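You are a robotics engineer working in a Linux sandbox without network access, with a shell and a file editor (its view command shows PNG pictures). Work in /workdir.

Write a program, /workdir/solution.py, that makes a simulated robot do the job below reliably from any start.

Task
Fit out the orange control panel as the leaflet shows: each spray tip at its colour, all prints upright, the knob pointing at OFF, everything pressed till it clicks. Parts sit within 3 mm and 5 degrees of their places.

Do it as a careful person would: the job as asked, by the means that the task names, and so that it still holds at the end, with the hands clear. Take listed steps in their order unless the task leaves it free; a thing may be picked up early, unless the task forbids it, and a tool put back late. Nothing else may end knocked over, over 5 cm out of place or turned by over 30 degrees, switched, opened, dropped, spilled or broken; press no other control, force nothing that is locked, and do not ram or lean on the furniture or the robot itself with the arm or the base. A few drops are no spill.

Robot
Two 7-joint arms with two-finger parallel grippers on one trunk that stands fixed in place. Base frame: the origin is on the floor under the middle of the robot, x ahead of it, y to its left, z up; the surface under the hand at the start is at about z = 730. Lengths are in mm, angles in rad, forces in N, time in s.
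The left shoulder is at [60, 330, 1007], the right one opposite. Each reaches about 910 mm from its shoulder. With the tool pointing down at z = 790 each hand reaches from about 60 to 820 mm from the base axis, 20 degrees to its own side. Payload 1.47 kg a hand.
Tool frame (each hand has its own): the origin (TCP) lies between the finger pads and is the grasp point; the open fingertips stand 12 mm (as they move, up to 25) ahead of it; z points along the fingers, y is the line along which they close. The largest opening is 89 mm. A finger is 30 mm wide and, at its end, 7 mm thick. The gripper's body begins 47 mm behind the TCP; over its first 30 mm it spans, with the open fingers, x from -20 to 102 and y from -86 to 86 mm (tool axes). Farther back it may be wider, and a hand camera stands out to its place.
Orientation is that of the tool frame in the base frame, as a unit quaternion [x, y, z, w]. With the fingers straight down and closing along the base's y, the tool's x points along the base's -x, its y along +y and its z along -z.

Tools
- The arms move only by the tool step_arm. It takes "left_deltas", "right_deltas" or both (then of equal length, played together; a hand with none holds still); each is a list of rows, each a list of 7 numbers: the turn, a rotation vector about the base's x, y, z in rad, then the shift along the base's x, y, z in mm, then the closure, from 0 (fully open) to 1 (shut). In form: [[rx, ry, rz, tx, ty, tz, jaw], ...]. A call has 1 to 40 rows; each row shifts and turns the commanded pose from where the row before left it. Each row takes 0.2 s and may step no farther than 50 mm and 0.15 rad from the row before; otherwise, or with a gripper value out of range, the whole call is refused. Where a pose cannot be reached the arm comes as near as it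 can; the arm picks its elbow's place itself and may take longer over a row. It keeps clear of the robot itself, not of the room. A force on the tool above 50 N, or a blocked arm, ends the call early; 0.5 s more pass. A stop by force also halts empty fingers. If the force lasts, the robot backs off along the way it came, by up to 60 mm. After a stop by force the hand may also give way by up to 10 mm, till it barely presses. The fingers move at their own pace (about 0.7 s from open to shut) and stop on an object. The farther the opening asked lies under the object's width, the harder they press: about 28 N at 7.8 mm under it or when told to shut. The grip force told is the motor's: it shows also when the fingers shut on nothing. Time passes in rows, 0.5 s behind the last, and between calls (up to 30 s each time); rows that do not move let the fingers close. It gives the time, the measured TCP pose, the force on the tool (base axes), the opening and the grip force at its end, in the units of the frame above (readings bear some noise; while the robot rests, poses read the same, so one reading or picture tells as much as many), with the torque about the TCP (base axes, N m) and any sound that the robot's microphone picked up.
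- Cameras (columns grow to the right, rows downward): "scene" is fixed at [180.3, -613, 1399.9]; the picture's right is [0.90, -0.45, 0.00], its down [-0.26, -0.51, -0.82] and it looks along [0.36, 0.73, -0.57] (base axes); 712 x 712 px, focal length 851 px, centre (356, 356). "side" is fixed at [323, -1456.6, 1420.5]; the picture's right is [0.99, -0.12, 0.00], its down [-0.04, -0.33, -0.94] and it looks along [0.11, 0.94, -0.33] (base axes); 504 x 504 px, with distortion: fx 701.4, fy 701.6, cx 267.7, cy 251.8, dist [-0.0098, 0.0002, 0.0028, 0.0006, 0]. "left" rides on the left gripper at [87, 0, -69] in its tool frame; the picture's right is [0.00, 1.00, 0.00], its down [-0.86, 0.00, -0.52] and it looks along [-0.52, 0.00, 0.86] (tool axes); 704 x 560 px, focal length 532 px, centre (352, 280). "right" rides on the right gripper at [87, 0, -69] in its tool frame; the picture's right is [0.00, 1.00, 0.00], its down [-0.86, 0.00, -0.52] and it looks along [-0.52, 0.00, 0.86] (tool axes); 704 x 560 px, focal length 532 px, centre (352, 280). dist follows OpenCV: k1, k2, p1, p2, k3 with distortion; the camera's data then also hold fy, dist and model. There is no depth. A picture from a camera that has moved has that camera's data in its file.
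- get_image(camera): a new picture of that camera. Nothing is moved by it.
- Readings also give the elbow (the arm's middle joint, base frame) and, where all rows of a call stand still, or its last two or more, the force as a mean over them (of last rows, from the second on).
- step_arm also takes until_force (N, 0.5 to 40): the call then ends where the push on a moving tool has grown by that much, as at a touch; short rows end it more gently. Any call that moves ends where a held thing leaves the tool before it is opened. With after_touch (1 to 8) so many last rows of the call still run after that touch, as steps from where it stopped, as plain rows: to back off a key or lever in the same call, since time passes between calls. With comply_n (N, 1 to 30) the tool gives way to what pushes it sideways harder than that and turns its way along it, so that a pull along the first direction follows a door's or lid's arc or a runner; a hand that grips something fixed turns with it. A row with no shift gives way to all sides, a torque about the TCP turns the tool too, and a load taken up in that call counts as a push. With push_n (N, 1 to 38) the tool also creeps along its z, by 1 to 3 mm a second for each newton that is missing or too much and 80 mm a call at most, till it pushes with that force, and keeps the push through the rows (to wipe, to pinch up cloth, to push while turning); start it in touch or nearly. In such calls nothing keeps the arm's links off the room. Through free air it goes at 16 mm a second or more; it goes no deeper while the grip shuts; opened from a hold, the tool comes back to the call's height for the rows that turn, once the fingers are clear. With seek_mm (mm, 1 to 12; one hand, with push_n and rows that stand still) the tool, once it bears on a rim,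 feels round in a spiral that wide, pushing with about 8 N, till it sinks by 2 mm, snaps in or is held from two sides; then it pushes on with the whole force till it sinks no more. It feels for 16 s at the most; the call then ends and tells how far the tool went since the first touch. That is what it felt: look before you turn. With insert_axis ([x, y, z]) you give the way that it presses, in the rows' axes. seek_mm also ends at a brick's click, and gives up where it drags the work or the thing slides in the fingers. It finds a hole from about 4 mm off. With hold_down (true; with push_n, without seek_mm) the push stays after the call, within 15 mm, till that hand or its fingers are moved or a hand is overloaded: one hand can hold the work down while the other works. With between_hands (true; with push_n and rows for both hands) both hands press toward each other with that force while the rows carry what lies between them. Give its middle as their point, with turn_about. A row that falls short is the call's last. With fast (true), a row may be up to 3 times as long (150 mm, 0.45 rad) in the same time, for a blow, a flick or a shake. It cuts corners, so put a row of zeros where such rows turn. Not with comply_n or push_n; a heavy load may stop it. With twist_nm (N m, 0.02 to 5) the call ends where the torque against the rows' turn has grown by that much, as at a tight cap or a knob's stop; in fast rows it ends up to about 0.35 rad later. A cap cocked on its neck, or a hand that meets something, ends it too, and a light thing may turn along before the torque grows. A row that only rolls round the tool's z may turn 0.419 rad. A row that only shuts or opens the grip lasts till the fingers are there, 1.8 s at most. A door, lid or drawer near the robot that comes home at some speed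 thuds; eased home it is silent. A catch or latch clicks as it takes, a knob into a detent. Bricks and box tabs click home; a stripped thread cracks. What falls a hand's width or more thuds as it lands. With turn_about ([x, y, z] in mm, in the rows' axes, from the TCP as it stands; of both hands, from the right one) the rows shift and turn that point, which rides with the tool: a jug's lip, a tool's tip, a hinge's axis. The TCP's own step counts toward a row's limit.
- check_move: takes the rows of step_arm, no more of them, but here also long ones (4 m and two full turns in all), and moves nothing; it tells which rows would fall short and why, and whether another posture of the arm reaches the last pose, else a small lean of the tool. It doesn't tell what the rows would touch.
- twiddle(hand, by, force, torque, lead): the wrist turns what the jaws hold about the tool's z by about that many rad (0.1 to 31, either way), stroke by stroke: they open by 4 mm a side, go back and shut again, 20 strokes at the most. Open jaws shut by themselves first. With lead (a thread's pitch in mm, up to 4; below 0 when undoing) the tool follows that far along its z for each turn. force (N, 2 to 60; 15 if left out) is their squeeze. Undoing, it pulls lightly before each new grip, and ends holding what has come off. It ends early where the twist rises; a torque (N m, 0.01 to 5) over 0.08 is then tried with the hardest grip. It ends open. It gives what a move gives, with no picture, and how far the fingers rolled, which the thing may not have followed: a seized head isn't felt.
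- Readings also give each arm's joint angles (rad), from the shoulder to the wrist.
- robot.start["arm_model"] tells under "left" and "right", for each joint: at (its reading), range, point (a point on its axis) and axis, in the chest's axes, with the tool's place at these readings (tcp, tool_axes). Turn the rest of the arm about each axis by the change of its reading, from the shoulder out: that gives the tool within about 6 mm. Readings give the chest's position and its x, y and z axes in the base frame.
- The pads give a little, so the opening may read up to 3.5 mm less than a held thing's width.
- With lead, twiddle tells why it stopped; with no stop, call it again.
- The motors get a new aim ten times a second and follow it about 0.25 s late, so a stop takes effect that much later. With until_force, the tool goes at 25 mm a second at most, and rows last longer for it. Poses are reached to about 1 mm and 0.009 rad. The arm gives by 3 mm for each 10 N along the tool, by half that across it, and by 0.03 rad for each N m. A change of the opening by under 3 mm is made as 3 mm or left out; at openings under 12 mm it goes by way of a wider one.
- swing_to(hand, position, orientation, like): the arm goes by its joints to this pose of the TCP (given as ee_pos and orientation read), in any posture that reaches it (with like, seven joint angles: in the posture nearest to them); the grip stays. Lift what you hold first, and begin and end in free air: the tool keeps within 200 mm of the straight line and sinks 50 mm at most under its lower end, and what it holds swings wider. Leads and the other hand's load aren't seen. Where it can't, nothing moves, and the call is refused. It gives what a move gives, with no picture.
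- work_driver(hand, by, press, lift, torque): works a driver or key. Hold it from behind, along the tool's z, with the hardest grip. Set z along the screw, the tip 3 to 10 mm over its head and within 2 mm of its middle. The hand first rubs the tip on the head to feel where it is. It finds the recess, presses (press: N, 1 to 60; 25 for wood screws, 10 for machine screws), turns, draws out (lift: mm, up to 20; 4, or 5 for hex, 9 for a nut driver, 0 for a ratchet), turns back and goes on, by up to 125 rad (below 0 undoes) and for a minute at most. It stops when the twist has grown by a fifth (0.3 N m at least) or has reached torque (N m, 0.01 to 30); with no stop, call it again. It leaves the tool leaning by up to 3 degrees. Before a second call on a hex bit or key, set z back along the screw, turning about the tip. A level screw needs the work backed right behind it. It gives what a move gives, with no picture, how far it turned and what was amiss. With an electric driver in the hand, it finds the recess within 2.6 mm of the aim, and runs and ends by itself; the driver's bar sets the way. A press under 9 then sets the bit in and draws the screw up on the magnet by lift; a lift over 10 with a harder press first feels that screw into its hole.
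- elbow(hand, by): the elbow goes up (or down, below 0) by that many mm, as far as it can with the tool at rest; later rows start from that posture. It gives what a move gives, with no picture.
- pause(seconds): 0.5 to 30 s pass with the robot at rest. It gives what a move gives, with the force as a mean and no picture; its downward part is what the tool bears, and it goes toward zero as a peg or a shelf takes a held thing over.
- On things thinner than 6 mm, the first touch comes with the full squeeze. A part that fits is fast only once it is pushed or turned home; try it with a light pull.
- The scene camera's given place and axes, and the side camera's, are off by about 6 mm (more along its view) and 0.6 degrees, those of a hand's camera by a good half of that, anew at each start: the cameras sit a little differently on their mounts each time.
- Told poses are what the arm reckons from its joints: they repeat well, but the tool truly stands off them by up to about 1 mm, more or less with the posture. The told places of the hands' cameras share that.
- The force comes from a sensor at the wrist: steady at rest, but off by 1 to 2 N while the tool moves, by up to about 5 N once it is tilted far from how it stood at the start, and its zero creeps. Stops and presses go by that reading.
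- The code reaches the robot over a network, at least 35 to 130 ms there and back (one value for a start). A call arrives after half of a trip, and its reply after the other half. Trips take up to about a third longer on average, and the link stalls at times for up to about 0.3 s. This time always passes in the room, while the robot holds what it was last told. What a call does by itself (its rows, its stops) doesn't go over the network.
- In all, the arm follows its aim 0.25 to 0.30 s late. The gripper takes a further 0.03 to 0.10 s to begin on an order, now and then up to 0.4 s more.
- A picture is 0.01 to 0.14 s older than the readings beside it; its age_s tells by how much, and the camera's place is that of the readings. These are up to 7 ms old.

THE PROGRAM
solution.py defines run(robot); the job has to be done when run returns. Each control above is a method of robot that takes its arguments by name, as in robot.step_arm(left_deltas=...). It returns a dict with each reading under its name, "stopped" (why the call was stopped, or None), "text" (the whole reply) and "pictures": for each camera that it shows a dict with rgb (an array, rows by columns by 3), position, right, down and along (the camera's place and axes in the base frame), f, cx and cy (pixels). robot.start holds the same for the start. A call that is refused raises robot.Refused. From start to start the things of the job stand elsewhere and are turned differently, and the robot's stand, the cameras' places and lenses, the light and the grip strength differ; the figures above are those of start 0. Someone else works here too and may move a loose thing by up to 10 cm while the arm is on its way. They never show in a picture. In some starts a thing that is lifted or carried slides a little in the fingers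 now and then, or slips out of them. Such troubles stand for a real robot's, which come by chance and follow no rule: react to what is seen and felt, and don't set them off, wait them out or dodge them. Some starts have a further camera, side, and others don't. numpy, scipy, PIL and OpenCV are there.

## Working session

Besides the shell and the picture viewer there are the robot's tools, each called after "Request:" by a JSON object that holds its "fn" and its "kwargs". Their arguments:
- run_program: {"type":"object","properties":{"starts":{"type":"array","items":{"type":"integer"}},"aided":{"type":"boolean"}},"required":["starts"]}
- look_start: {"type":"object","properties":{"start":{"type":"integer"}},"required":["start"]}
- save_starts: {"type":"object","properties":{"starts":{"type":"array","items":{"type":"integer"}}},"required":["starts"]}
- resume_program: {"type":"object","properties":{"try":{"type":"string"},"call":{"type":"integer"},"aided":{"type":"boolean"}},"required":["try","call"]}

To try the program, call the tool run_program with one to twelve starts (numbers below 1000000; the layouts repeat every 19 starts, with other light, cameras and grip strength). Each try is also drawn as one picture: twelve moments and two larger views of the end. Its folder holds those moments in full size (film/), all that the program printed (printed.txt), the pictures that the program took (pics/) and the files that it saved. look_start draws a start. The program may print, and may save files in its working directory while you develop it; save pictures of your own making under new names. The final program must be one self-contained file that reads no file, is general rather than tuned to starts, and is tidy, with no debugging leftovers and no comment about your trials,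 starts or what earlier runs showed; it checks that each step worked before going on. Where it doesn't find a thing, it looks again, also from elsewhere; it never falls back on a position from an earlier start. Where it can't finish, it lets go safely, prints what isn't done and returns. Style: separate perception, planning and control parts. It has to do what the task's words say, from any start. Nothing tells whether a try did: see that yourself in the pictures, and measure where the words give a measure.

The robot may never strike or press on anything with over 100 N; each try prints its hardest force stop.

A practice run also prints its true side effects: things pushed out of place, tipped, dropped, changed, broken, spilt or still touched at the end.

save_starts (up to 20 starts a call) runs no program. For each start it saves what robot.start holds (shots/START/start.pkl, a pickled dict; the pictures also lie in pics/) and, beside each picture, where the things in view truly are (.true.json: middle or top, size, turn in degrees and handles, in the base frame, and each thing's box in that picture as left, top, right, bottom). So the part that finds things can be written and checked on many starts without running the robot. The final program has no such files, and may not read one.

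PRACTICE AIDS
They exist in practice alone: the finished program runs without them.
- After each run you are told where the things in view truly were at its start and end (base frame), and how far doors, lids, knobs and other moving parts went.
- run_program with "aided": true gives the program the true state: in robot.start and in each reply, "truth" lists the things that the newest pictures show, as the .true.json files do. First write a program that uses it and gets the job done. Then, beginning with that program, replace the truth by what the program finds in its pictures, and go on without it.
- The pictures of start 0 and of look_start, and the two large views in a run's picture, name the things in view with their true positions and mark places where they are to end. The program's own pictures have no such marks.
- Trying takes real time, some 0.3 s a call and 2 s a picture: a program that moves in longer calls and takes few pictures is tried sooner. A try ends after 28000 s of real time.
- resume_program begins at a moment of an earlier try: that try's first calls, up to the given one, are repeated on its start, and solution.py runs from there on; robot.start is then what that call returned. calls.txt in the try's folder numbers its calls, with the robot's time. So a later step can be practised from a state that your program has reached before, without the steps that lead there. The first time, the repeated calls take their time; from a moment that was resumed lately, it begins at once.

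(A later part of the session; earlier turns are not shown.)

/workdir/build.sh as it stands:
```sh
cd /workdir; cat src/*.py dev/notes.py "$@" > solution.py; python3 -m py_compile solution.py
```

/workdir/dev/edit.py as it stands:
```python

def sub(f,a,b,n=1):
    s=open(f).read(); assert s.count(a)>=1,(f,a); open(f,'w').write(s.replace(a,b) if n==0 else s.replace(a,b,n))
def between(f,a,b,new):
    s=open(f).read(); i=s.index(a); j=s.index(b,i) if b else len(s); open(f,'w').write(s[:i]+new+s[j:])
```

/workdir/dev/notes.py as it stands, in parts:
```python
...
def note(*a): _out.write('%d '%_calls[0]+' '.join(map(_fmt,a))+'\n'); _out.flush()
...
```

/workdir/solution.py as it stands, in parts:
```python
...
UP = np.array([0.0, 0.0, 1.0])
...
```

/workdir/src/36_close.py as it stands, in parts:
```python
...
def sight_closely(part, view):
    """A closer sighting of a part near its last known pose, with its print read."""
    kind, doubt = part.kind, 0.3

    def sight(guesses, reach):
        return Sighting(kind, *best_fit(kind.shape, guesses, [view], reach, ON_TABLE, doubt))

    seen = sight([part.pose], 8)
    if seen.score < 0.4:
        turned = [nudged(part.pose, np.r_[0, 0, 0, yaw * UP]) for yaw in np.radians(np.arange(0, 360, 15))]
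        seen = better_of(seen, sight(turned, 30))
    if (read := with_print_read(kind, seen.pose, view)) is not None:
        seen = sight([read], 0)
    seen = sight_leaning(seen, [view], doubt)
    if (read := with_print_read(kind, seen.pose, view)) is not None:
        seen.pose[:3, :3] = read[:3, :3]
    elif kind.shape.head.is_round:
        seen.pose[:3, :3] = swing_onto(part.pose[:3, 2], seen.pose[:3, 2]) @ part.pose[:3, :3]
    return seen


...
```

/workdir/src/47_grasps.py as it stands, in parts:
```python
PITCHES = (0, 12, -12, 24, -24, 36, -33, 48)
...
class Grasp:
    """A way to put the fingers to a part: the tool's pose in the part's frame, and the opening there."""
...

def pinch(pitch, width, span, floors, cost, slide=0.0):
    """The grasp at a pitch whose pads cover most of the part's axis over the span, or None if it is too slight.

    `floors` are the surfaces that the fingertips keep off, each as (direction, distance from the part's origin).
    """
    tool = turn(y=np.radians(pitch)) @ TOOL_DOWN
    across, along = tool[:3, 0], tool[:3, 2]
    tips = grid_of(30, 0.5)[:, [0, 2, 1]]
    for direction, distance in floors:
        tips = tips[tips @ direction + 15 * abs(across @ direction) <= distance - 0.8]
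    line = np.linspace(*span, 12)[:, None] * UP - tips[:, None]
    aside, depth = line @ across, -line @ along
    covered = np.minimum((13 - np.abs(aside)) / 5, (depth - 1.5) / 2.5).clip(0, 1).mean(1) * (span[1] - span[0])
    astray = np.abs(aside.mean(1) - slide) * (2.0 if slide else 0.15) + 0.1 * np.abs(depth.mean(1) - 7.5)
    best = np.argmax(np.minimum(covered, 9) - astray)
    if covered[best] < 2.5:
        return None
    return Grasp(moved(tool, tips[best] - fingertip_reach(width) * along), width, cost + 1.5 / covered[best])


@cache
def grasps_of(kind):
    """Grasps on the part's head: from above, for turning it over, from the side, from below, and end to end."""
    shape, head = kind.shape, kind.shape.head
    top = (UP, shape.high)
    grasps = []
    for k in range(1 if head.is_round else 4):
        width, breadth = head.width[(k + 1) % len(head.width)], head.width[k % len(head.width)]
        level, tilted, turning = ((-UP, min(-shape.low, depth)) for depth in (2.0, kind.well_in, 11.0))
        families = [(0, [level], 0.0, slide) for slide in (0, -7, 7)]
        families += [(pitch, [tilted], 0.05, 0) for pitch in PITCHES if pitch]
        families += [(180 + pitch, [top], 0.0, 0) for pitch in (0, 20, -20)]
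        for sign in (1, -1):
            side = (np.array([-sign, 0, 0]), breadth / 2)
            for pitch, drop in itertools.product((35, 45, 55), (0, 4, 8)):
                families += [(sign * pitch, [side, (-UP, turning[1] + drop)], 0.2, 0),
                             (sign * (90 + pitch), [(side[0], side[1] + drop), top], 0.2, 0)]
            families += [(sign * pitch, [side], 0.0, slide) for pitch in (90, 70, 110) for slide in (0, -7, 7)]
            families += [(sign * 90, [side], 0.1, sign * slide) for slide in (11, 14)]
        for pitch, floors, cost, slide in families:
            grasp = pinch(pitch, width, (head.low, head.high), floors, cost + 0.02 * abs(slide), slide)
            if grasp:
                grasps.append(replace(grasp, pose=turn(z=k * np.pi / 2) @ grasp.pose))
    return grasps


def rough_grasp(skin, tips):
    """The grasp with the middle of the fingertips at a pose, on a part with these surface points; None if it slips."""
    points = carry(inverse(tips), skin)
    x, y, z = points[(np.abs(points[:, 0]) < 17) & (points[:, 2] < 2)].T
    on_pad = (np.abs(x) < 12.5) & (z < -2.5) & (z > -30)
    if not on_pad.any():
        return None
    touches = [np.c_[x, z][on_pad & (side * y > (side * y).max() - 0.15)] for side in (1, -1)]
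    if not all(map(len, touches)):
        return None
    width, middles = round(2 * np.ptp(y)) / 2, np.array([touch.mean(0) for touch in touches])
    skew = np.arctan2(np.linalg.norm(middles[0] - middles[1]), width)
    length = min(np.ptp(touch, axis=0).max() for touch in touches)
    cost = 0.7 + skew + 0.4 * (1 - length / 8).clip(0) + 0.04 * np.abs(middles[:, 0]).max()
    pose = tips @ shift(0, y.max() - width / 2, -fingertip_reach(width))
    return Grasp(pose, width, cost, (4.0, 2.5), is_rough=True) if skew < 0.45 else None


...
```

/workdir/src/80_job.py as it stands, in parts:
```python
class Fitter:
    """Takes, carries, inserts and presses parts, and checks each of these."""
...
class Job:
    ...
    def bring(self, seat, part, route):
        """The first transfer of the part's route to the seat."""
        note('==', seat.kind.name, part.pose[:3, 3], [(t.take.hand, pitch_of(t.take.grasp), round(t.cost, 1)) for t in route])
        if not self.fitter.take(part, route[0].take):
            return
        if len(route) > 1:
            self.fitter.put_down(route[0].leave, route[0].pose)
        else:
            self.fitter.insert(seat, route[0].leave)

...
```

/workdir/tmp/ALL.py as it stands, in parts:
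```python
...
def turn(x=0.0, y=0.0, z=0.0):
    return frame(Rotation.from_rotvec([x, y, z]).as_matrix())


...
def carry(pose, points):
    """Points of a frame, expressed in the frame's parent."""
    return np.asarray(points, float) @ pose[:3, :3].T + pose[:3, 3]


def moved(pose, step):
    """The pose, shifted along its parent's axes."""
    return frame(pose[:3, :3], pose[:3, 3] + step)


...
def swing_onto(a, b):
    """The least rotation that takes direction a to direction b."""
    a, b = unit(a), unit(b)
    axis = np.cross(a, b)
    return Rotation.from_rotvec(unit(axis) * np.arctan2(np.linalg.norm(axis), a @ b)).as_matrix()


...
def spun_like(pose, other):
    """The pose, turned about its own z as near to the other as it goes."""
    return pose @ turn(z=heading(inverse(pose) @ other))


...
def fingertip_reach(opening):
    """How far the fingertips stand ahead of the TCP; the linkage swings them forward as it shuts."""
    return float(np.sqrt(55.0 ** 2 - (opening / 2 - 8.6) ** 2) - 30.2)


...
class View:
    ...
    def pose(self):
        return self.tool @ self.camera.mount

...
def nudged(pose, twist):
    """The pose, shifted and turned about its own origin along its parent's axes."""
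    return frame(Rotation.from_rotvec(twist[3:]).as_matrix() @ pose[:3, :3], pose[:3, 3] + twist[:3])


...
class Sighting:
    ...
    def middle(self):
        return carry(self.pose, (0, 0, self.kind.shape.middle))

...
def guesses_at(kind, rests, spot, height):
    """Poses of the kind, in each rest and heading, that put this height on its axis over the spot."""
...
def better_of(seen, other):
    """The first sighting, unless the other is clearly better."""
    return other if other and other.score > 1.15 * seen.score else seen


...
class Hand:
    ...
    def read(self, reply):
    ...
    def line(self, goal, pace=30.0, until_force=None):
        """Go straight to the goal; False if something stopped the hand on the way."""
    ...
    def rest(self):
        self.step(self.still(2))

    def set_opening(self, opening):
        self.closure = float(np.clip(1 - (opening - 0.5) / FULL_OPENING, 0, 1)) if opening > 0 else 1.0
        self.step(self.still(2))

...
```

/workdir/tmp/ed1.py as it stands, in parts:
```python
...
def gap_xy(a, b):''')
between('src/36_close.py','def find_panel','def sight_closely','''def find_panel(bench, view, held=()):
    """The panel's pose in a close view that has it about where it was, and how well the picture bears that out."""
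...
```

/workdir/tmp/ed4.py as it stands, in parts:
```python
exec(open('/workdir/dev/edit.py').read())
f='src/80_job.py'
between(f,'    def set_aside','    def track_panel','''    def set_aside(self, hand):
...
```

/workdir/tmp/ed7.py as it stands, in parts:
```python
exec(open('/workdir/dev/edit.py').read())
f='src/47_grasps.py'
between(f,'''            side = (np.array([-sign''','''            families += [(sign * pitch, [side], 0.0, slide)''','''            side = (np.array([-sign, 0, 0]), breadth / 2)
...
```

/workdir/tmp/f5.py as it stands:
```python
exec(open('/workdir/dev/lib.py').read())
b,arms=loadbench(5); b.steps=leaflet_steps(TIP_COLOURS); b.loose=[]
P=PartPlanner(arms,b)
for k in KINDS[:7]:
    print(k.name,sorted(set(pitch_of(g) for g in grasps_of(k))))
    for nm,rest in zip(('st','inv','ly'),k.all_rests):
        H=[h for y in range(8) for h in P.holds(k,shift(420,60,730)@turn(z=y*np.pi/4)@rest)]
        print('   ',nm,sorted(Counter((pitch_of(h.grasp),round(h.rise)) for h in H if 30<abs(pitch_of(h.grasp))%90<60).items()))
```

```bash
cd /workdir; cat > tmp/ed8.py <<'E'
exec(open('/workdir/dev/edit.py').read())
f='src/47_grasps.py'
between(f,'''@cache
def grasps_of''','''def rough_grasp(''','''def turning_pinch(pitch, width, span, floor, next_floor):
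    """A slanted grasp that takes a part off one floor and, turned, lets it go on or just over the next."""
    for drop, least in ((0, 2.5), (4, 2.5), (8, 2.5), (8, 1.0)):
        if grasp := pinch(pitch, width, span, [floor, (next_floor[0], next_floor[1] + drop)], 0.2, least=least):
            return grasp
    return None


@cache
def grasps_of(kind):
    """Grasps on the part's head: from above, from below, from the side, and slanted for turning it over."""
    shape, head = kind.shape, kind.shape.head
    span, top = (head.low, head.high), (UP, shape.high)
    level, tilted, bottom = ((-UP, min(-shape.low, depth)) for depth in (2.0, kind.well_in, 11.0))
    grasps = []
    for k in range(1 if head.is_round else 4):
        width, breadth = head.width[(k + 1) % len(head.width)], head.width[k % len(head.width)]
        found = [pinch(0, width, span, [level], 0.0, slide) for slide in (0, -7, 7)]
        found += [pinch(pitch, width, span, [tilted], 0.05) for pitch in PITCHES if pitch]
        found += [pinch(180 + pitch, width, span, [top], 0.0) for pitch in (0, 20, -20)]
        for sign in (1, -1):
            side = (np.array([-sign, 0, 0]), breadth / 2)
            found += [pinch(sign * pitch, width, span, [side], 0.0, slide)
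                      for pitch in (90, 70, 110) for slide in (0, -7, 7)]
            found += [pinch(sign * 90, width, span, [side], 0.1, sign * slide) for slide in (11, 14)]
            found += [turning_pinch(sign * pitch, width, span, side, bottom) for pitch in (35, 45, 55)]
            found += [turning_pinch(sign * pitch, width, span, top, side) for pitch in (125, 135, 145)]
        grasps += [replace(grasp, pose=turn(z=k * np.pi / 2) @ grasp.pose) for grasp in found if grasp]
    return grasps


''')
sub(f,'def pinch(pitch, width, span, floors, cost, slide=0.0):','def pinch(pitch, width, span, floors, cost, slide=0.0, least=2.5):')
sub(f,'''    if covered[best] < 2.5:
        return None
    return Grasp(moved(tool, tips[best] - fingertip_reach(width) * along), width, cost + 1.5 / covered[best])''','''    if covered[best] < least:
        return None
    cost += 0.02 * abs(slide) + 1.5 / covered[best]
    return Grasp(moved(tool, tips[best] - fingertip_reach(width) * along), width, cost)''')
E
python3 tmp/ed8.py; python3 tmp/f5.py | cut -c1-420;(timeout 500 python3 tmp/mc.py 2 60 f > tmp/mc0.txt 2>&1 &  timeout 500 python3 tmp/mc.py 1 60 f > tmp/mc1.txt 2>&1; wait); cat tmp/mc0.txt tmp/mc1.txt
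```

```text
grommet [-135, -125, -110, -90, -70, -55, -45, -35, -33, -24, -12, 0, 12, 24, 35, 36, 45, 48, 55, 70, 90, 110, 125, 135, 180]
    st [((-35, 4), 320), ((-33, 0), 304), ((35, 4), 296), ((36, 0), 288), ((45, 4), 280), ((48, 0), 280), ((55, 3), 216)]
    inv [((-135, 0), 280), ((-125, 0), 216)]
    ly [((-125, 5), 12), ((-55, 0), 11), ((-45, 0), 11), ((-35, 0), 8), ((48, 7), 9), ((55, 0), 13), ((125, 5), 11), ((135, 8), 11)]
meter [-160, -145, -135, -125, -110, -90, -70, -55, -45, -35, -33, -24, -12, 0, 12, 24, 35, 36, 45, 48, 55, 70, 90, 110, 125, 135, 145, 160, 180]
    st [((-45, 0), 44), ((-35, 0), 48), ((-33, 0), 48), ((35, 0), 46), ((36, 0), 44), ((45, 0), 44), ((48, 0), 44), ((55, 0), 32)]
    inv [((-145, 0), 44), ((-135, 0), 44), ((-125, 0), 32), ((145, 0), 52)]
    ly [((-125, 0), 11), ((-55, 0), 11), ((-45, 0), 11), ((-35, 0), 8), ((-33, 0), 7), ((45, 0), 11), ((48, 0), 12), ((55, 0), 12), ((125, 0), 11), ((135, 0), 11), ((145, 0), 8)]
gauge [-160, -145, -135, -125, -110, -90, -70, -55, -45, -35, -33, -24, -12, 0, 12, 24, 35, 36, 45, 48, 55, 70, 90, 110, 125, 135, 145, 160, 180]
    st [((-35, 0), 320), ((-33, 0), 304), ((35, 0), 296), ((36, 0), 296), ((45, 0), 280), ((48, 0), 280), ((55, 0), 216)]
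    inv [((-145, 0), 288), ((-135, 0), 288), ((-125, 0), 208), ((145, 0), 328)]
    ly [((-125, 0), 12), ((-55, 0), 11), ((-45, 0), 11), ((-35, 0), 8), ((-33, 0), 7), ((45, 0), 11), ((48, 0), 12), ((55, 0), 12), ((125, 0), 11), ((135, 0), 11), ((145, 0), 8)]
rocker [-160, -145, -135, -125, -110, -90, -70, -55, -45, -35, -33, -24, -12, 0, 12, 24, 35, 36, 45, 48, 55, 70, 90, 110, 125, 135, 145, 160, 180]
    st [((-45, 0), 44), ((-35, 0), 48), ((-33, 0), 48), ((35, 0), 44), ((36, 0), 44), ((45, 0), 44), ((48, 0), 44), ((55, 0), 32)]
    inv [((-145, 0), 44), ((-135, 0), 44), ((-125, 0), 32), ((145, 0), 52)]
    ly [((-125, 6), 13), ((-55, 0), 11), ((-45, 0), 11), ((-35, 0), 8), ((48, 8), 10), ((55, 0), 13), ((125, 6), 11), ((135, 7), 11), ((145, 8), 8)]
indicator [-160, -145, -135, -125, -110, -90, -70, -55, -45, -35, -33, -24, -12, 0, 12, 24, 35, 36, 45, 48, 55, 70, 90, 110, 125, 135, 145, 160, 180]
    st [((-35, 0), 320), ((-33, 0), 304), ((35, 0), 304), ((36, 0), 296), ((45, 0), 280), ((48, 0), 280), ((55, 0), 216)]
    inv [((-145, 0), 296), ((-135, 0), 280), ((-125, 0), 216), ((145, 0), 320)]
    ly [((-125, 4), 13), ((-55, 0), 11), ((-45, 0), 11), ((-35, 0), 8), ((48, 9), 9), ((55, 0), 13), ((125, 4), 11), ((135, 4), 11), ((145, 3), 8)]
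knob [-160, -145, -135, -125, -110, -90, -70, -55, -45, -35, -33, -24, -12, 0, 12, 24, 35, 36, 45, 48, 55, 70, 90, 110, 125, 135, 145, 160, 180]
    st [((-35, 0), 320), ((-33, 0), 304), ((35, 0), 296), ((36, 0), 288), ((45, 0), 280), ((48, 0), 264), ((55, 0), 216)]
    inv [((-145, 0), 296), ((-135, 0), 280), ((-125, 0), 216), ((145, 0), 320)]
    ly [((-125, 0), 13), ((-55, 0), 10), ((-45, 0), 11), ((-35, 0), 8), ((-33, 3), 7), ((48, 2), 9), ((55, 0), 11), ((125, 0), 11), ((135, 0), 11), ((145, 0), 8)]
red tip [-160, -145, -135, -125, -110, -90, -70, -55, -45, -35, -33, -24, -12, 0, 12, 24, 35, 36, 45, 48, 55, 70, 90, 110, 125, 135, 145, 160, 180]
    st [((-45, 0), 288), ((-35, 0), 304), ((-33, 0), 304), ((35, 0), 288), ((36, 0), 296), ((45, 0), 272), ((48, 0), 256), ((55, 0), 216)]
    inv [((-145, 0), 296), ((-135, 0), 280), ((-125, 0), 216), ((145, 0), 320)]
    ly [((-125, 4), 13), ((-55, 0), 11), ((-45, 0), 11), ((-35, 0), 8), ((-33, 6), 7), ((48, 3), 10), ((55, 0), 13), ((125, 4), 11), ((135, 4), 11), ((145, 4), 8)]
```

```bash
cd /workdir; cat > tmp/ed9.py <<'E'
exec(open('/workdir/dev/edit.py').read())
f='src/36_close.py'
sub(f,'''        seen = better_of(seen, sight(turned, 30))
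''','''        floor = np.r_[part.middle[:2], carry(part.pose, kind.shape.rim_points)[:, 2].min()]
        seen = better_of(seen, sight(turned, 30))
        seen = better_of(seen, sight(guesses_at(kind, kind.all_rests, floor, kind.shape.middle), 20))
''')
sub(f,'''        seen.pose[:3, :3] = swing_onto(part.pose[:3, 2], seen.pose[:3, 2]) @ part.pose[:3, :3]
''','''        seen.pose = spun_like(seen.pose, part.pose)
''')
sub('src/80_job.py',"note('==', seat.kind.name, part.pose[:3, 3],","note('==', seat.kind.name, part.pose[:3, 3], 'up%.0f'%np.degrees(np.arccos(part.pose[2,2].clip(-1,1))),")
E
python3 tmp/ed9.py; cat > dev/drops.py <<'E'

import random as _rnd
_dropped=set(); _R=_rnd.Random(); _P=(0.55,0.2)
_bring=Job.bring; _take=Fitter.take; _gover=Fitter.go_over; _plan=[None]
def _bring2(self,seat,part,route):
    if not _dropped: _R.seed(float(part.pose[0,3]))
    if seat not in _dropped:
        _dropped.add(seat); r=_R.random(); _plan[0]='lift' if r<_P[0] else 'over' if r<_P[0]+_P[1] else None
    _bring(self,seat,part,route)
def _drop(hand):
    note('DROP',_plan[0],hand.pose[:3,3]); _plan[0]=None; hand.set_opening(hand.opening+16); hand.rest()
def _take2(self,part,hold):
    ok=_take(self,part,hold)
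    if ok and _plan[0]=='lift':
        hand=self.hands[hold.hand]
        hand.line(nudged(hand.aim,np.r_[0,0,_R.uniform(-30,0),hand.aim[:3,1]*_R.uniform(-.3,.3)])); _drop(hand)
    return ok
def _gover2(self,hold):
    hand=_gover(self,hold)
    if hand.load and _plan[0]=='over': _drop(hand)
    return hand
Job.bring,Fitter.take,Fitter.go_over=_bring2,_take2,_gover2
Job.MOST_SETBACKS=5
E
sh build.sh dev/drops.py
```

```text
(no output)
```

Request:
{"fn": "run_program", "kwargs": {"starts": [0,3,5,9]}}

```text
start 0: the program ran to its end; ended at 2411 s after 1318 calls; force stops 0; side effects: none; picture: runs/026_start0/film.png
truly, at the start (base frame, mm): control panel middle [620.0, 115.0, 753.0], turned -90.0 degrees; grommet middle [398.0, -16.0, 737.0], turned 142.0 degrees; red spray tip middle [629.0, -85.0, 750.0], turned -90.0 degrees; grommet middle [402.0, 286.0, 737.0], turned -139.0 degrees; yellow spray tip middle [430.0, -126.0, 741.0], turned 36.0 degrees; grommet middle [723.0, 89.0, 737.0], turned -174.0 degrees; green spray tip middle [726.0, -155.0, 741.0], turned -180.0 degrees; grommet middle [402.0, 151.0, 737.0], turned 76.0 degrees; white spray tip middle [528.0, -122.0, 741.0], turned -113.0 degrees; grommet middle [329.0, 312.0, 737.0], turned 113.0 degrees; black spray tip middle [567.0, -153.0, 741.0], turned 63.0 degrees; pressure gauge middle [474.0, 122.0, 743.0], turned 89.0 degrees; hour meter middle [472.0, 13.0, 742.0], turned 162.0 degrees; blue indicator middle [538.0, 411.0, 741.0], turned 89.0 degrees; rocker unit middle [493.0, 299.0, 744.0], turned 122.0 degrees; soap knob middle [486.0, 201.0, 739.0], turned -45.0 degrees
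truly, at the end (base frame, mm): control panel middle [718.0, 82.0, 753.0], turned -86.0 degrees; grommet middle [751.0, 189.0, 765.0], turned -78.0 degrees; red spray tip middle [629.0, -85.0, 750.0], turned -90.0 degrees; grommet middle [758.0, 85.0, 765.0], turned 121.0 degrees; yellow spray tip middle [430.0, -126.0, 741.0], turned 36.0 degrees; grommet middle [761.0, 33.0, 765.0], turned -168.0 degrees; green spray tip middle [726.0, -155.0, 741.0], turned -180.0 degrees; grommet middle [754.0, 137.0, 765.0], turned 37.0 degrees; white spray tip middle [528.0, -122.0, 741.0], turned -113.0 degrees; grommet middle [392.0, 68.0, 738.0], turned -127.0 degrees; black spray tip middle [567.0, -153.0, 741.0], turned 63.0 degrees; pressure gauge middle [474.0, 122.0, 743.0], turned 89.0 degrees; hour meter middle [472.0, 13.0, 742.0], turned 162.0 degrees; blue indicator middle [538.0, 411.0, 741.0], turned 89.0 degrees; rocker unit middle [493.0, 299.0, 744.0], turned 122.0 degrees; soap knob middle [486.0, 201.0, 739.0], turned -45.0 degrees
Setback: the panel isn't where it was.
Setback: the panel isn't where it was.
Setback: the panel isn't where it was.
Setback: the fingers missed the grommet.
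Setback: the grommet slipped out of the fingers.
Setback: the grommet slipped out of the fingers.
Setback: the grommet slipped out of the fingers.
Setback: the grommet didn't go in.
Setback: the grommet didn't go in.
Setback: the panel isn't where it was.
Setback: the panel isn't where it was.
Setback: the grommet lies badly in the fingers.
Not done: the grommet at (104, 40) on the panel; the meter at (-36, -34) on the panel; the gauge at (-102, -34) on the panel; the rocker at (58, -34) on the panel; the indicator at (16, -34) on the panel; the knob at (110, -34) on the panel; the red tip at (-104, 40) on the panel; the yellow tip at (-52, 40) on the panel; the green tip at (0, 40) on the panel; the white tip at (52, 40) on the panel; the black tip at (104, 40) on the panel.

start 3: the program ran to its end; ended at 917 s after 536 calls; force stops 0; side effects: none; picture: runs/026_start3/film.png
truly, at the start (base frame, mm): control panel middle [615.0, 102.0, 753.0], turned -88.0 degrees; grommet middle [727.0, 199.0, 737.0], turned 136.0 degrees; red spray tip middle [629.0, -85.0, 750.0], turned -90.0 degrees; grommet middle [384.0, -23.0, 737.0], turned 97.0 degrees; yellow spray tip middle [324.0, 59.0, 741.0], turned -132.0 degrees; grommet middle [729.0, 21.0, 737.0], turned -124.0 degrees; green spray tip middle [750.0, -119.0, 741.0], turned 69.0 degrees; grommet middle [533.0, 409.0, 737.0], turned 50.0 degrees; white spray tip middle [541.0, -85.0, 750.0], turned -90.0 degrees; grommet middle [495.0, 80.0, 737.0], turned -60.0 degrees; black spray tip middle [487.0, -124.0, 741.0], turned 111.0 degrees; pressure gauge middle [469.0, 17.0, 743.0], turned 7.0 degrees; hour meter middle [483.0, 249.0, 742.0], turned -27.0 degrees; blue indicator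 middle [384.0, 316.0, 741.0], turned -136.0 degrees; rocker unit middle [595.0, 305.0, 744.0], turned -87.0 degrees; soap knob middle [480.0, 183.0, 739.0], turned 97.0 degrees
truly, at the end (base frame, mm): control panel middle [615.0, 102.0, 753.0], turned -88.0 degrees; grommet middle [727.0, 199.0, 737.0], turned 136.0 degrees; red spray tip middle [629.0, -85.0, 750.0], turned -90.0 degrees; grommet middle [651.0, 207.0, 766.0], turned 176.0 degrees; yellow spray tip middle [324.0, 59.0, 741.0], turned -132.0 degrees; grommet middle [729.0, 21.0, 737.0], turned -124.0 degrees; green spray tip middle [750.0, -119.0, 741.0], turned 69.0 degrees; grommet middle [533.0, 409.0, 737.0], turned 50.0 degrees; white spray tip middle [541.0, -85.0, 750.0], turned -90.0 degrees; grommet middle [380.0, -20.0, 737.0], turned 130.0 degrees; black spray tip middle [487.0, -124.0, 741.0], turned 111.0 degrees; pressure gauge middle [469.0, 17.0, 743.0], turned 7.0 degrees; hour meter middle [483.0, 249.0, 742.0], turned -27.0 degrees; blue indicator middle [384.0, 316.0, 741.0], turned -136.0 degrees; rocker unit middle [595.0, 305.0, 744.0], turned -87.0 degrees; soap knob middle [480.0, 183.0, 739.0], turned 97.0 degrees
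Setback: the grommet slipped out of the fingers.
Setback: the grommet lies badly in the fingers.
Setback: the grommet lies badly in the fingers.
Setback: the grommet lies badly in the fingers.
Setback: the grommet isn't where it was.
Setback: the grommet lies badly in the fingers.
Not done: the grommet at (-104, 40) on the panel; the grommet at (-52, 40) on the panel; the grommet at (0, 40) on the panel; the grommet at (52, 40) on the panel; the grommet at (104, 40) on the panel; the meter at (-36, -34) on the panel; the gauge at (-102, -34) on the panel; the rocker at (58, -34) on the panel; the indicator at (16, -34) on the panel; the knob at (110, -34) on the panel; the red tip at (-104, 40) on the panel; the yellow tip at (-52, 40) on the panel; the green tip at (0, 40) on the panel; the white tip at (52, 40) on the panel; the black tip at (104, 40) on the panel.

start 5: the program ran to its end; ended at 6388 s after 3056 calls; force stops 1, the hardest at 50 N; side effects: ul guide tipped; ul guide was pushed out of place; picture: runs/026_start5/film.png
truly, at the start (base frame, mm): control panel middle [728.0, 112.0, 753.0], turned -87.0 degrees; grommet middle [747.0, 336.0, 737.0], turned 72.0 degrees; red spray tip middle [679.0, -85.0, 750.0], turned -90.0 degrees; grommet middle [486.0, 374.0, 737.0], turned -165.0 degrees; yellow spray tip middle [379.0, -83.0, 741.0], turned 167.0 degrees; grommet middle [782.0, 384.0, 737.0], turned 178.0 degrees; green spray tip middle [772.0, -110.0, 741.0], turned 113.0 degrees; grommet middle [644.0, 392.0, 737.0], turned 25.0 degrees; white spray tip middle [588.0, -49.0, 741.0], turned -81.0 degrees; grommet middle [477.0, 130.0, 737.0], turned 72.0 degrees; black spray tip middle [635.0, -85.0, 750.0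], turned -90.0 degrees; pressure gauge middle [595.0, 302.0, 743.0], turned 116.0 degrees; hour meter middle [578.0, 30.0, 742.0], turned 36.0 degrees; blue indicator middle [434.0, 329.0, 741.0], turned 77.0 degrees; rocker unit middle [471.0, -29.0, 744.0], turned 14.0 degrees; soap knob middle [588.0, 218.0, 739.0], turned 146.0 degrees
truly, at the end (base frame, mm): control panel middle [748.0, 102.0, 753.0], turned -89.0 degrees; grommet middle [787.0, 155.0, 765.0], turned -52.0 degrees; red spray tip middle [757.0, 181.0, 775.0], turned 67.0 degrees; grommet middle [788.0, 103.0, 765.0], turned 98.0 degrees; yellow spray tip middle [787.0, 155.0, 772.0], turned -39.0 degrees; grommet middle [789.0, 51.0, 765.0], turned 105.0 degrees; green spray tip middle [733.0, -54.0, 746.0], turned 156.0 degrees; grommet middle [791.0, -1.0, 765.0], turned -122.0 degrees; white spray tip middle [789.0, 51.0, 772.0], turned -60.0 degrees; grommet middle [785.0, 207.0, 765.0], turned -29.0 degrees; black spray tip middle [657.0, -156.0, 746.0], turned -30.0 degrees; pressure gauge middle [712.0, 203.0, 762.0], turned -89.0 degrees; hour meter middle [713.0, 137.0, 761.0], turned -88.0 degrees; blue indicator middle [714.0, 85.0, 766.0], turned 53.0 degrees; rocker unit middle [715.0, 43.0, 763.0], turned -89.0 degrees; soap knob middle [717.0, -9.0, 774.0], turned -89.0 degrees
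Setback: the grommet slipped out of the fingers.
Setback: the grommet slipped out of the fingers.
Setback: the grommet slipped out of the fingers.
Setback: the grommet slipped out of the fingers.
Setback: the grommet slipped out of the fingers.
Setback: the grommet slipped out of the fingers.
Setback: the meter slipped out of the fingers.
Setback: the gauge slipped out of the fingers.
Setback: the rocker slipped out of the fingers.
Setback: the indicator slipped out of the fingers.
Setback: the red tip slipped out of the fingers.
Setback: the black tip slipped out of the fingers.
Setback: the yellow tip slipped out of the fingers.
Setback: the white tip slipped out of the fingers.
Setback: the green tip slipped out of the fingers.
Setback: the black tip doesn't sit in its seat.
Setback: the fingers missed the black tip.
Setback: the fingers missed the black tip.
Setback: the fingers missed the black tip.
Setback: the black tip isn't where it was.
Not done: the red tip at (-104, 40) on the panel; the green tip at (0, 40) on the panel; the black tip at (104, 40) on the panel.

start 9: the program ran to its end; ended at 978 s after 555 calls; force stops 0; side effects: none; picture: runs/026_start9/film.png
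truly, at the start (base frame, mm): control panel middle [663.0, 128.0, 753.0], turned -87.0 degrees; grommet middle [520.0, -11.0, 737.0], turned 77.0 degrees; red spray tip middle [684.0, -117.0, 741.0], turned -73.0 degrees; grommet middle [773.0, 257.0, 737.0], turned 2.0 degrees; yellow spray tip middle [415.0, 2.0, 741.0], turned 2.0 degrees; grommet middle [533.0, 110.0, 737.0], turned 118.0 degrees; green spray tip middle [780.0, -11.0, 741.0], turned 8.0 degrees; grommet middle [688.0, 325.0, 737.0], turned 164.0 degrees; white spray tip middle [590.0, -123.0, 741.0], turned 42.0 degrees; grommet middle [530.0, 317.0, 737.0], turned -139.0 degrees; black spray tip middle [633.0, -118.0, 741.0], turned -21.0 degrees; pressure gauge middle [421.0, -67.0, 743.0], turned -53.0 degrees; hour meter middle [435.0, 69.0, 742.0], turned 123.0 degrees; blue indicator middle [377.0, 302.0, 741.0], turned -180.0 degrees; rocker unit middle [435.0, 264.0, 744.0], turned -74.0 degrees; soap knob middle [526.0, 228.0, 739.0], turned -119.0 degrees
truly, at the end (base frame, mm): control panel middle [663.0, 128.0, 753.0], turned -87.0 degrees; grommet middle [697.0, 235.0, 766.0], turned -71.0 degrees; red spray tip middle [684.0, -117.0, 741.0], turned -73.0 degrees; grommet middle [773.0, 257.0, 737.0], turned 2.0 degrees; yellow spray tip middle [415.0, 2.0, 741.0], turned 2.0 degrees; grommet middle [336.0, 54.0, 737.0], turned -100.0 degrees; green spray tip middle [780.0, -11.0, 741.0], turned 8.0 degrees; grommet middle [688.0, 325.0, 737.0], turned 164.0 degrees; white spray tip middle [590.0, -123.0, 741.0], turned 42.0 degrees; grommet middle [530.0, 317.0, 737.0], turned -139.0 degrees; black spray tip middle [633.0, -118.0, 741.0], turned -21.0 degrees; pressure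 gauge middle [421.0, -67.0, 743.0], turned -53.0 degrees; hour meter middle [435.0, 69.0, 742.0], turned 123.0 degrees; blue indicator middle [377.0, 302.0, 741.0], turned -180.0 degrees; rocker unit middle [435.0, 264.0, 744.0], turned -74.0 degrees; soap knob middle [526.0, 228.0, 739.0], turned -119.0 degrees
Setback: the grommet slipped out of the fingers.
Setback: the grommet lies badly in the fingers.
Setback: the grommet lies badly in the fingers.
Setback: the grommet lies badly in the fingers.
Setback: the grommet lies badly in the fingers.
Setback: the grommet lies badly in the fingers.
Not done: the grommet at (-104, 40) on the panel; the grommet at (-52, 40) on the panel; the grommet at (0, 40) on the panel; the grommet at (52, 40) on the panel; the grommet at (104, 40) on the panel; the meter at (-36, -34) on the panel; the gauge at (-102, -34) on the panel; the rocker at (58, -34) on the panel; the indicator at (16, -34) on the panel; the knob at (110, -34) on the panel; the red tip at (-104, 40) on the panel; the yellow tip at (-52, 40) on the panel; the green tip at (0, 40) on the panel; the white tip at (52, 40) on the panel; the black tip at (104, 40) on the panel.
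```

```bash
cd /workdir; for s in 9 3; do echo "--- $s"; grep -v -E "^[0-9]+ (fits| +[0-9]+|top|HEARD)" runs/026_start$s/notes.txt | cut -c1-170 | head -75; done
```

```text
--- 9
40 slab 0.81 [660.6 127.1 762.5] -86.23
65 stock [('grommet', 0.8, [521.0, -12.0, 738.0]), ('gauge', 0.78, [421.0, -68.0, 744.0]), ('grommet', 0.76, [534.0, 110.0, 737.0]), ('grommet', 0.72, [772.0, 258.0, 738.
65 == grommet [520.5 -12.2 737.8] up0 [('left', 0, (1.2))]
70 seen 0.74 [-1.9 1.6 -0.0|0.1 -0.3 -0.0]
73 seen 0.49 [0.2 -0.1 -0.0|0.0 0.1 0.0]
83 grip 18.90 26 13.30 [-0.1 -0.1 0.0] [0.0 -0.6 0.3|0.3 0.2 0.0]
86 DROP over [697.5 234.0 900.8]
87 SETBACK Setback('the grommet slipped out of the fingers') 
136 slab 0.83 [662.7 128.1 763.7] -86.14
153 stock [('gauge', 0.78, [421.0, -68.0, 744.0]), ('grommet', 0.76, [534.0, 110.0, 737.0]), ('grommet', 0.72, [772.0, 258.0, 738.0]), ('grommet', 0.68, [529.0, 316.0, 73
153 == grommet [533.5 110.2 736.8] up0 [('left', 0, (1.2))]
157 seen 0.77 [-1.2 1.0 0.1|-0.1 0.2 0.0]
160 seen 0.78 [-0.1 -0.1 0.2|-0.1 0.2 0.0]
166 grip 19.20 26 12.50 [-0.1 -0.2 -0.2] [0.4 -0.1 0.2|0.3 0.2 0.1]
171 in hand 0.53 [-0.1 -0.2 -0.0|-0.5 0.3 -0.3] 19.20
171 panel 0.85 [-0.5 0.1 -0.0|-0.0 -0.0 -0.0]
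171 SETBACK Setback('the grommet lies badly in the fingers') 
174 in hand 0.53 [-0.2 -0.0 -0.4|-0.3 -0.3 -0.2] 19.20
176 down [-0.0 -0.0 0.2|-0.1 0.2 0.0] True
227 slab 0.79 [662.9 129.1 763.1] -86.27
244 stock [('grommet', 1.0, [335.0, 55.0, 738.0]), ('gauge', 0.78, [421.0, -68.0, 744.0]), ('grommet', 0.72, [772.0, 258.0, 738.0]), ('grommet', 0.68, [529.0, 316.0, 738.
244 == grommet [334.9 55.0 737.0] up0 [('left', 0, (1.3))]
248 seen 0.71 [0.1 0.4 0.0|0.1 0.2 0.0]
251 seen 0.56 [0.1 -0.0 0.2|-0.2 0.1 0.0]
257 grip 19.20 26 12.70 [-0.2 -0.0 -0.4] [-0.0 0.6 -0.3|0.1 0.4 -0.0]
262 in hand 0.69 [-0.3 -0.2 0.1|-0.0 0.5 0.1] 19.20
262 panel 0.85 [0.1 -1.4 0.3|0.0 -0.0 0.2]
262 SETBACK Setback('the grommet lies badly in the fingers') 
265 in hand 0.55 [-0.2 -0.1 0.1|0.0 -0.6 0.1] 19.20
267 down [-0.1 0.1 0.5|0.3 -0.2 0.2] True
318 slab 0.80 [662.9 129.1 763.0] -86.09
335 stock [('grommet', 1.0, [335.0, 55.0, 738.0]), ('gauge', 0.78, [421.0, -68.0, 744.0]), ('grommet', 0.72, [772.0, 258.0, 738.0]), ('grommet', 0.68, [529.0, 316.0, 738.
335 == grommet [334.9 55.1 737.0] up0 [('left', 0, (1.3))]
339 seen 0.78 [1.0 0.2 0.0|0.4 -0.2 -0.0]
342 seen 0.50 [-0.2 -0.1 0.2|-0.0 0.0 0.0]
352 grip 18.90 26 13.30 [-0.3 -0.2 -0.3] [0.2 -0.1 0.3|0.0 -0.1 0.1]
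357 in hand 0.51 [-0.7 -0.2 0.1|-0.0 0.1 0.0] 18.90
357 panel 0.84 [0.1 -0.7 0.4|0.1 -0.0 -0.1]
357 SETBACK Setback('the grommet lies badly in the fingers') 
360 in hand 0.53 [0.1 -0.1 -0.2|0.1 -0.0 0.0] 18.90
362 down [0.5 0.2 0.2|0.2 -0.1 0.1] True
413 slab 0.82 [662.6 128.8 763.3] -86.21
430 stock [('grommet', 1.0, [336.0, 55.0, 738.0]), ('gauge', 0.78, [421.0, -68.0, 744.0]), ('grommet', 0.72, [772.0, 258.0, 738.0]), ('grommet', 0.68, [529.0, 316.0, 738.
430 == grommet [335.5 55.2 737.0] up0 [('left', 0, (1.3))]
434 seen 0.73 [0.6 0.6 0.0|0.1 0.2 0.0]
437 seen 0.58 [-0.2 -0.3 0.3|-0.2 0.2 0.0]
446 grip 18.90 26 12.20 [-0.2 -0.3 -0.4] [-0.1 0.2 0.2|-0.2 0.1 -0.1]
451 in hand 0.60 [-0.1 -0.2 -0.1|-0.0 0.3 0.0] 18.90
451 panel 0.87 [0.5 -0.6 0.3|0.1 0.0 0.1]
451 SETBACK Setback('the grommet lies badly in the fingers') 
454 in hand 0.54 [-0.1 -0.1 0.4|0.4 -0.2 0.2] 19.20
456 down [0.6 -0.0 0.5|0.2 0.4 -0.1] True
507 slab 0.80 [662.9 129.5 763.1] -86.21
524 stock [('grommet', 1.0, [336.0, 55.0, 738.0]), ('gauge', 0.78, [421.0, -68.0, 744.0]), ('grommet', 0.72, [772.0, 258.0, 738.0]), ('grommet', 0.68, [529.0, 316.0, 738.
524 == grommet [335.5 55.0 737.0] up0 [('left', 0, (1.4))]
528 seen 0.74 [-0.1 0.3 0.1|0.2 0.2 0.0]
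531 seen 0.57 [-0.1 0.2 0.2|-0.1 0.1 0.0]
541 grip 19.20 26 12.30 [-0.5 -0.7 -0.7] [-0.5 0.2 -0.2|0.1 -0.2 0.1]
546 in hand 0.52 [-0.4 -0.3 -0.1|0.1 -0.3 0.1] 19.20
546 panel 0.80 [-0.7 -1.0 0.3|0.1 -0.0 0.0]
546 SETBACK Setback('the grommet lies badly in the fingers') 
549 in hand 0.53 [-0.0 -0.0 -0.0|0.1 -0.2 0.2] 19.20
551 down [0.2 -0.0 0.4|-0.0 -0.5 -0.2] True
--- 3
41 slab 0.81 [618.4 99.9 764.9] -87.82
66 stock [('grommet', 0.81, [384.0, -23.0, 738.0]), ('grommet', 0.8, [495.0, 80.0, 738.0]), ('gauge', 0.79, [469.0, 17.0, 744.0]), ('grommet', 0.69, [730.0, 20.0, 737.0])
66 == grommet [384.2 -23.0 737.6] up0 [('left', 0, (1.2))]
71 seen 0.64 [-0.4 -0.4 -0.1|0.1 0.0 -0.0]
74 seen 0.38 [0.1 0.2 -0.1|0.1 0.0 -0.0]
84 grip 19.60 26 10.70 [0.1 -0.3 0.0] [-0.2 -0.0 1.0|-0.3 -0.3 0.0]
87 DROP over [650.7 205.5 900.4]
88 SETBACK Setback('the grommet slipped out of the fingers') 
137 slab 0.82 [615.0 102.0 764.1] -87.80
154 stock [('grommet', 0.8, [495.0, 80.0, 738.0]), ('gauge', 0.79, [469.0, 17.0, 744.0]), ('grommet', 0.69, [730.0, 20.0, 737.0]), ('white tip', 0.68, [541.0, -86.0, 750.
154 == grommet [494.8 80.2 737.3] up0 [('left', 0, (1.3))]
158 seen 0.71 [0.7 0.5 -0.0|-0.0 0.1 -0.0]
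161 seen 0.67 [-0.5 -0.3 -0.0|0.0 0.2 -0.0]
171 grip 19.60 26 10.50 [-0.2 -0.4 0.2] [0.1 0.1 -0.5|-0.1 0.3 -0.1]
176 in hand 0.59 [-0.3 -0.2 -0.5|0.7 0.5 0.2] 20.00
176 panel 0.85 [-0.2 0.1 -0.4|-0.0 -0.0 0.1]
176 SETBACK Setback('the grommet lies badly in the fingers') 
179 in hand 0.60 [-0.3 -0.0 0.3|1.1 -0.5 0.2] 20.00
181 down [0.4 -0.9 0.0|-0.1 -0.0 -0.0] True
232 slab 0.81 [614.8 102.1 764.2] -87.81
249 stock [('grommet', 1.0, [410.0, 99.0, 738.0]), ('gauge', 0.79, [470.0, 18.0, 744.0]), ('grommet', 0.69, [730.0, 20.0, 737.0]), ('white tip', 0.68, [541.0, -86.0, 750.
249 == grommet [410.4 99.1 737.0] up0 [('left', 0, (1.3))]
253 seen 0.70 [0.4 0.9 -0.0|0.1 0.1 0.0]
256 seen 0.63 [-0.3 -0.1 0.0|-0.1 0.1 0.0]
262 grip 19.20 26 11.30 [-0.1 -0.5 0.4] [0.3 0.1 0.3|0.1 -0.1 -0.2]
267 in hand 0.73 [-0.2 -0.1 0.0|0.7 -0.2 0.4] 19.20
267 panel 0.82 [0.3 0.1 -0.3|0.0 -0.1 0.1]
267 SETBACK Setback('the grommet lies badly in the fingers') 
270 in hand 0.64 [0.0 -0.0 0.1|-0.0 -0.2 0.1] 19.20
272 down [0.5 -0.3 0.2|-0.3 -0.1 -0.1] True
323 slab 0.82 [615.6 101.4 764.0] -87.78
340 stock [('grommet', 1.0, [411.0, 100.0, 738.0]), ('gauge', 0.79, [470.0, 18.0, 744.0]), ('grommet', 0.69, [730.0, 20.0, 737.0]), ('white tip', 0.68, [541.0, -86.0, 750
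340 == grommet [410.6 99.7 737.0] up0 [('left', 0, (1.3))]
344 seen 0.66 [0.7 0.2 -0.1|0.3 -0.1 -0.0]
347 seen 0.55 [0.0 -0.3 0.1|0.1 -0.0 -0.0]
357 grip 19.60 26 11.10 [-0.2 -0.6 1.1] [-0.1 0.2 0.1|0.1 0.0 0.1]
362 in hand 0.60 [-0.5 -0.1 0.1|0.0 0.6 0.2] 19.60
362 panel 0.85 [-0.1 0.2 -0.3|-0.0 -0.0 0.1]
362 SETBACK Setback('the grommet lies badly in the fingers') 
365 in hand 0.65 [-0.0 -0.0 -0.0|0.0 0.1 0.2] 19.60
367 down [-0.0 -0.4 -0.1|-0.1 -0.3 -0.1] True
418 slab 0.82 [615.5 101.6 764.0] -87.78
435 stock [('grommet', 1.0, [410.0, 100.0, 738.0]), ('gauge', 0.79, [470.0, 18.0, 744.0]), ('grommet', 0.69, [730.0, 20.0, 737.0]), ('white tip', 0.68, [541.0, -86.0, 750
435 == grommet [410.0 99.6 737.0] up0 [('left', 0, (1.4))]
439 seen 0.69 [0.9 0.6 -0.0|-0.0 0.3 0.0]
442 seen 0.04 [29.4 -12.5 2.9|10.6 19.8 2.0]
442 SETBACK Setback("the grommet isn't where it was") 
492 slab 0.82 [615.0 102.2 764.3] -87.75
509 stock [('gauge', 0.79, [470.0, 18.0, 744.0]), ('grommet', 0.69, [730.0, 20.0, 737.0]), ('white tip', 0.68, [541.0, -86.0, 750.0]), ('grommet', 0.63, [533.0, 409.0, 73
509 == grommet [472.4 95.1 737.5] up0 [('left', 0, (1.3))]
513 seen 0.71 [0.2 0.4 -0.1|0.1 0.1 0.0]
516 seen 0.48 [-0.4 0.0 -0.1|-0.0 0.1 0.0]
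523 grip 19.60 26 10.60 [-0.3 -0.8 0.6] [0.4 -0.0 0.6|0.0 0.1 0.0]
528 in hand 0.67 [-0.4 -0.0 3.0|-0.3 0.3 -0.2] 19.60
528 panel 0.86 [-0.8 -0.3 -0.2|-0.0 0.0 0.1]
528 SETBACK Setback('the grommet lies badly in the fingers') 
531 in hand 0.61 [-0.1 -0.0 0.1|-0.0 0.0 -0.2] 19.60
533 down [-0.3 0.1 -0.3|-0.5 -0.1 0.5] True
```

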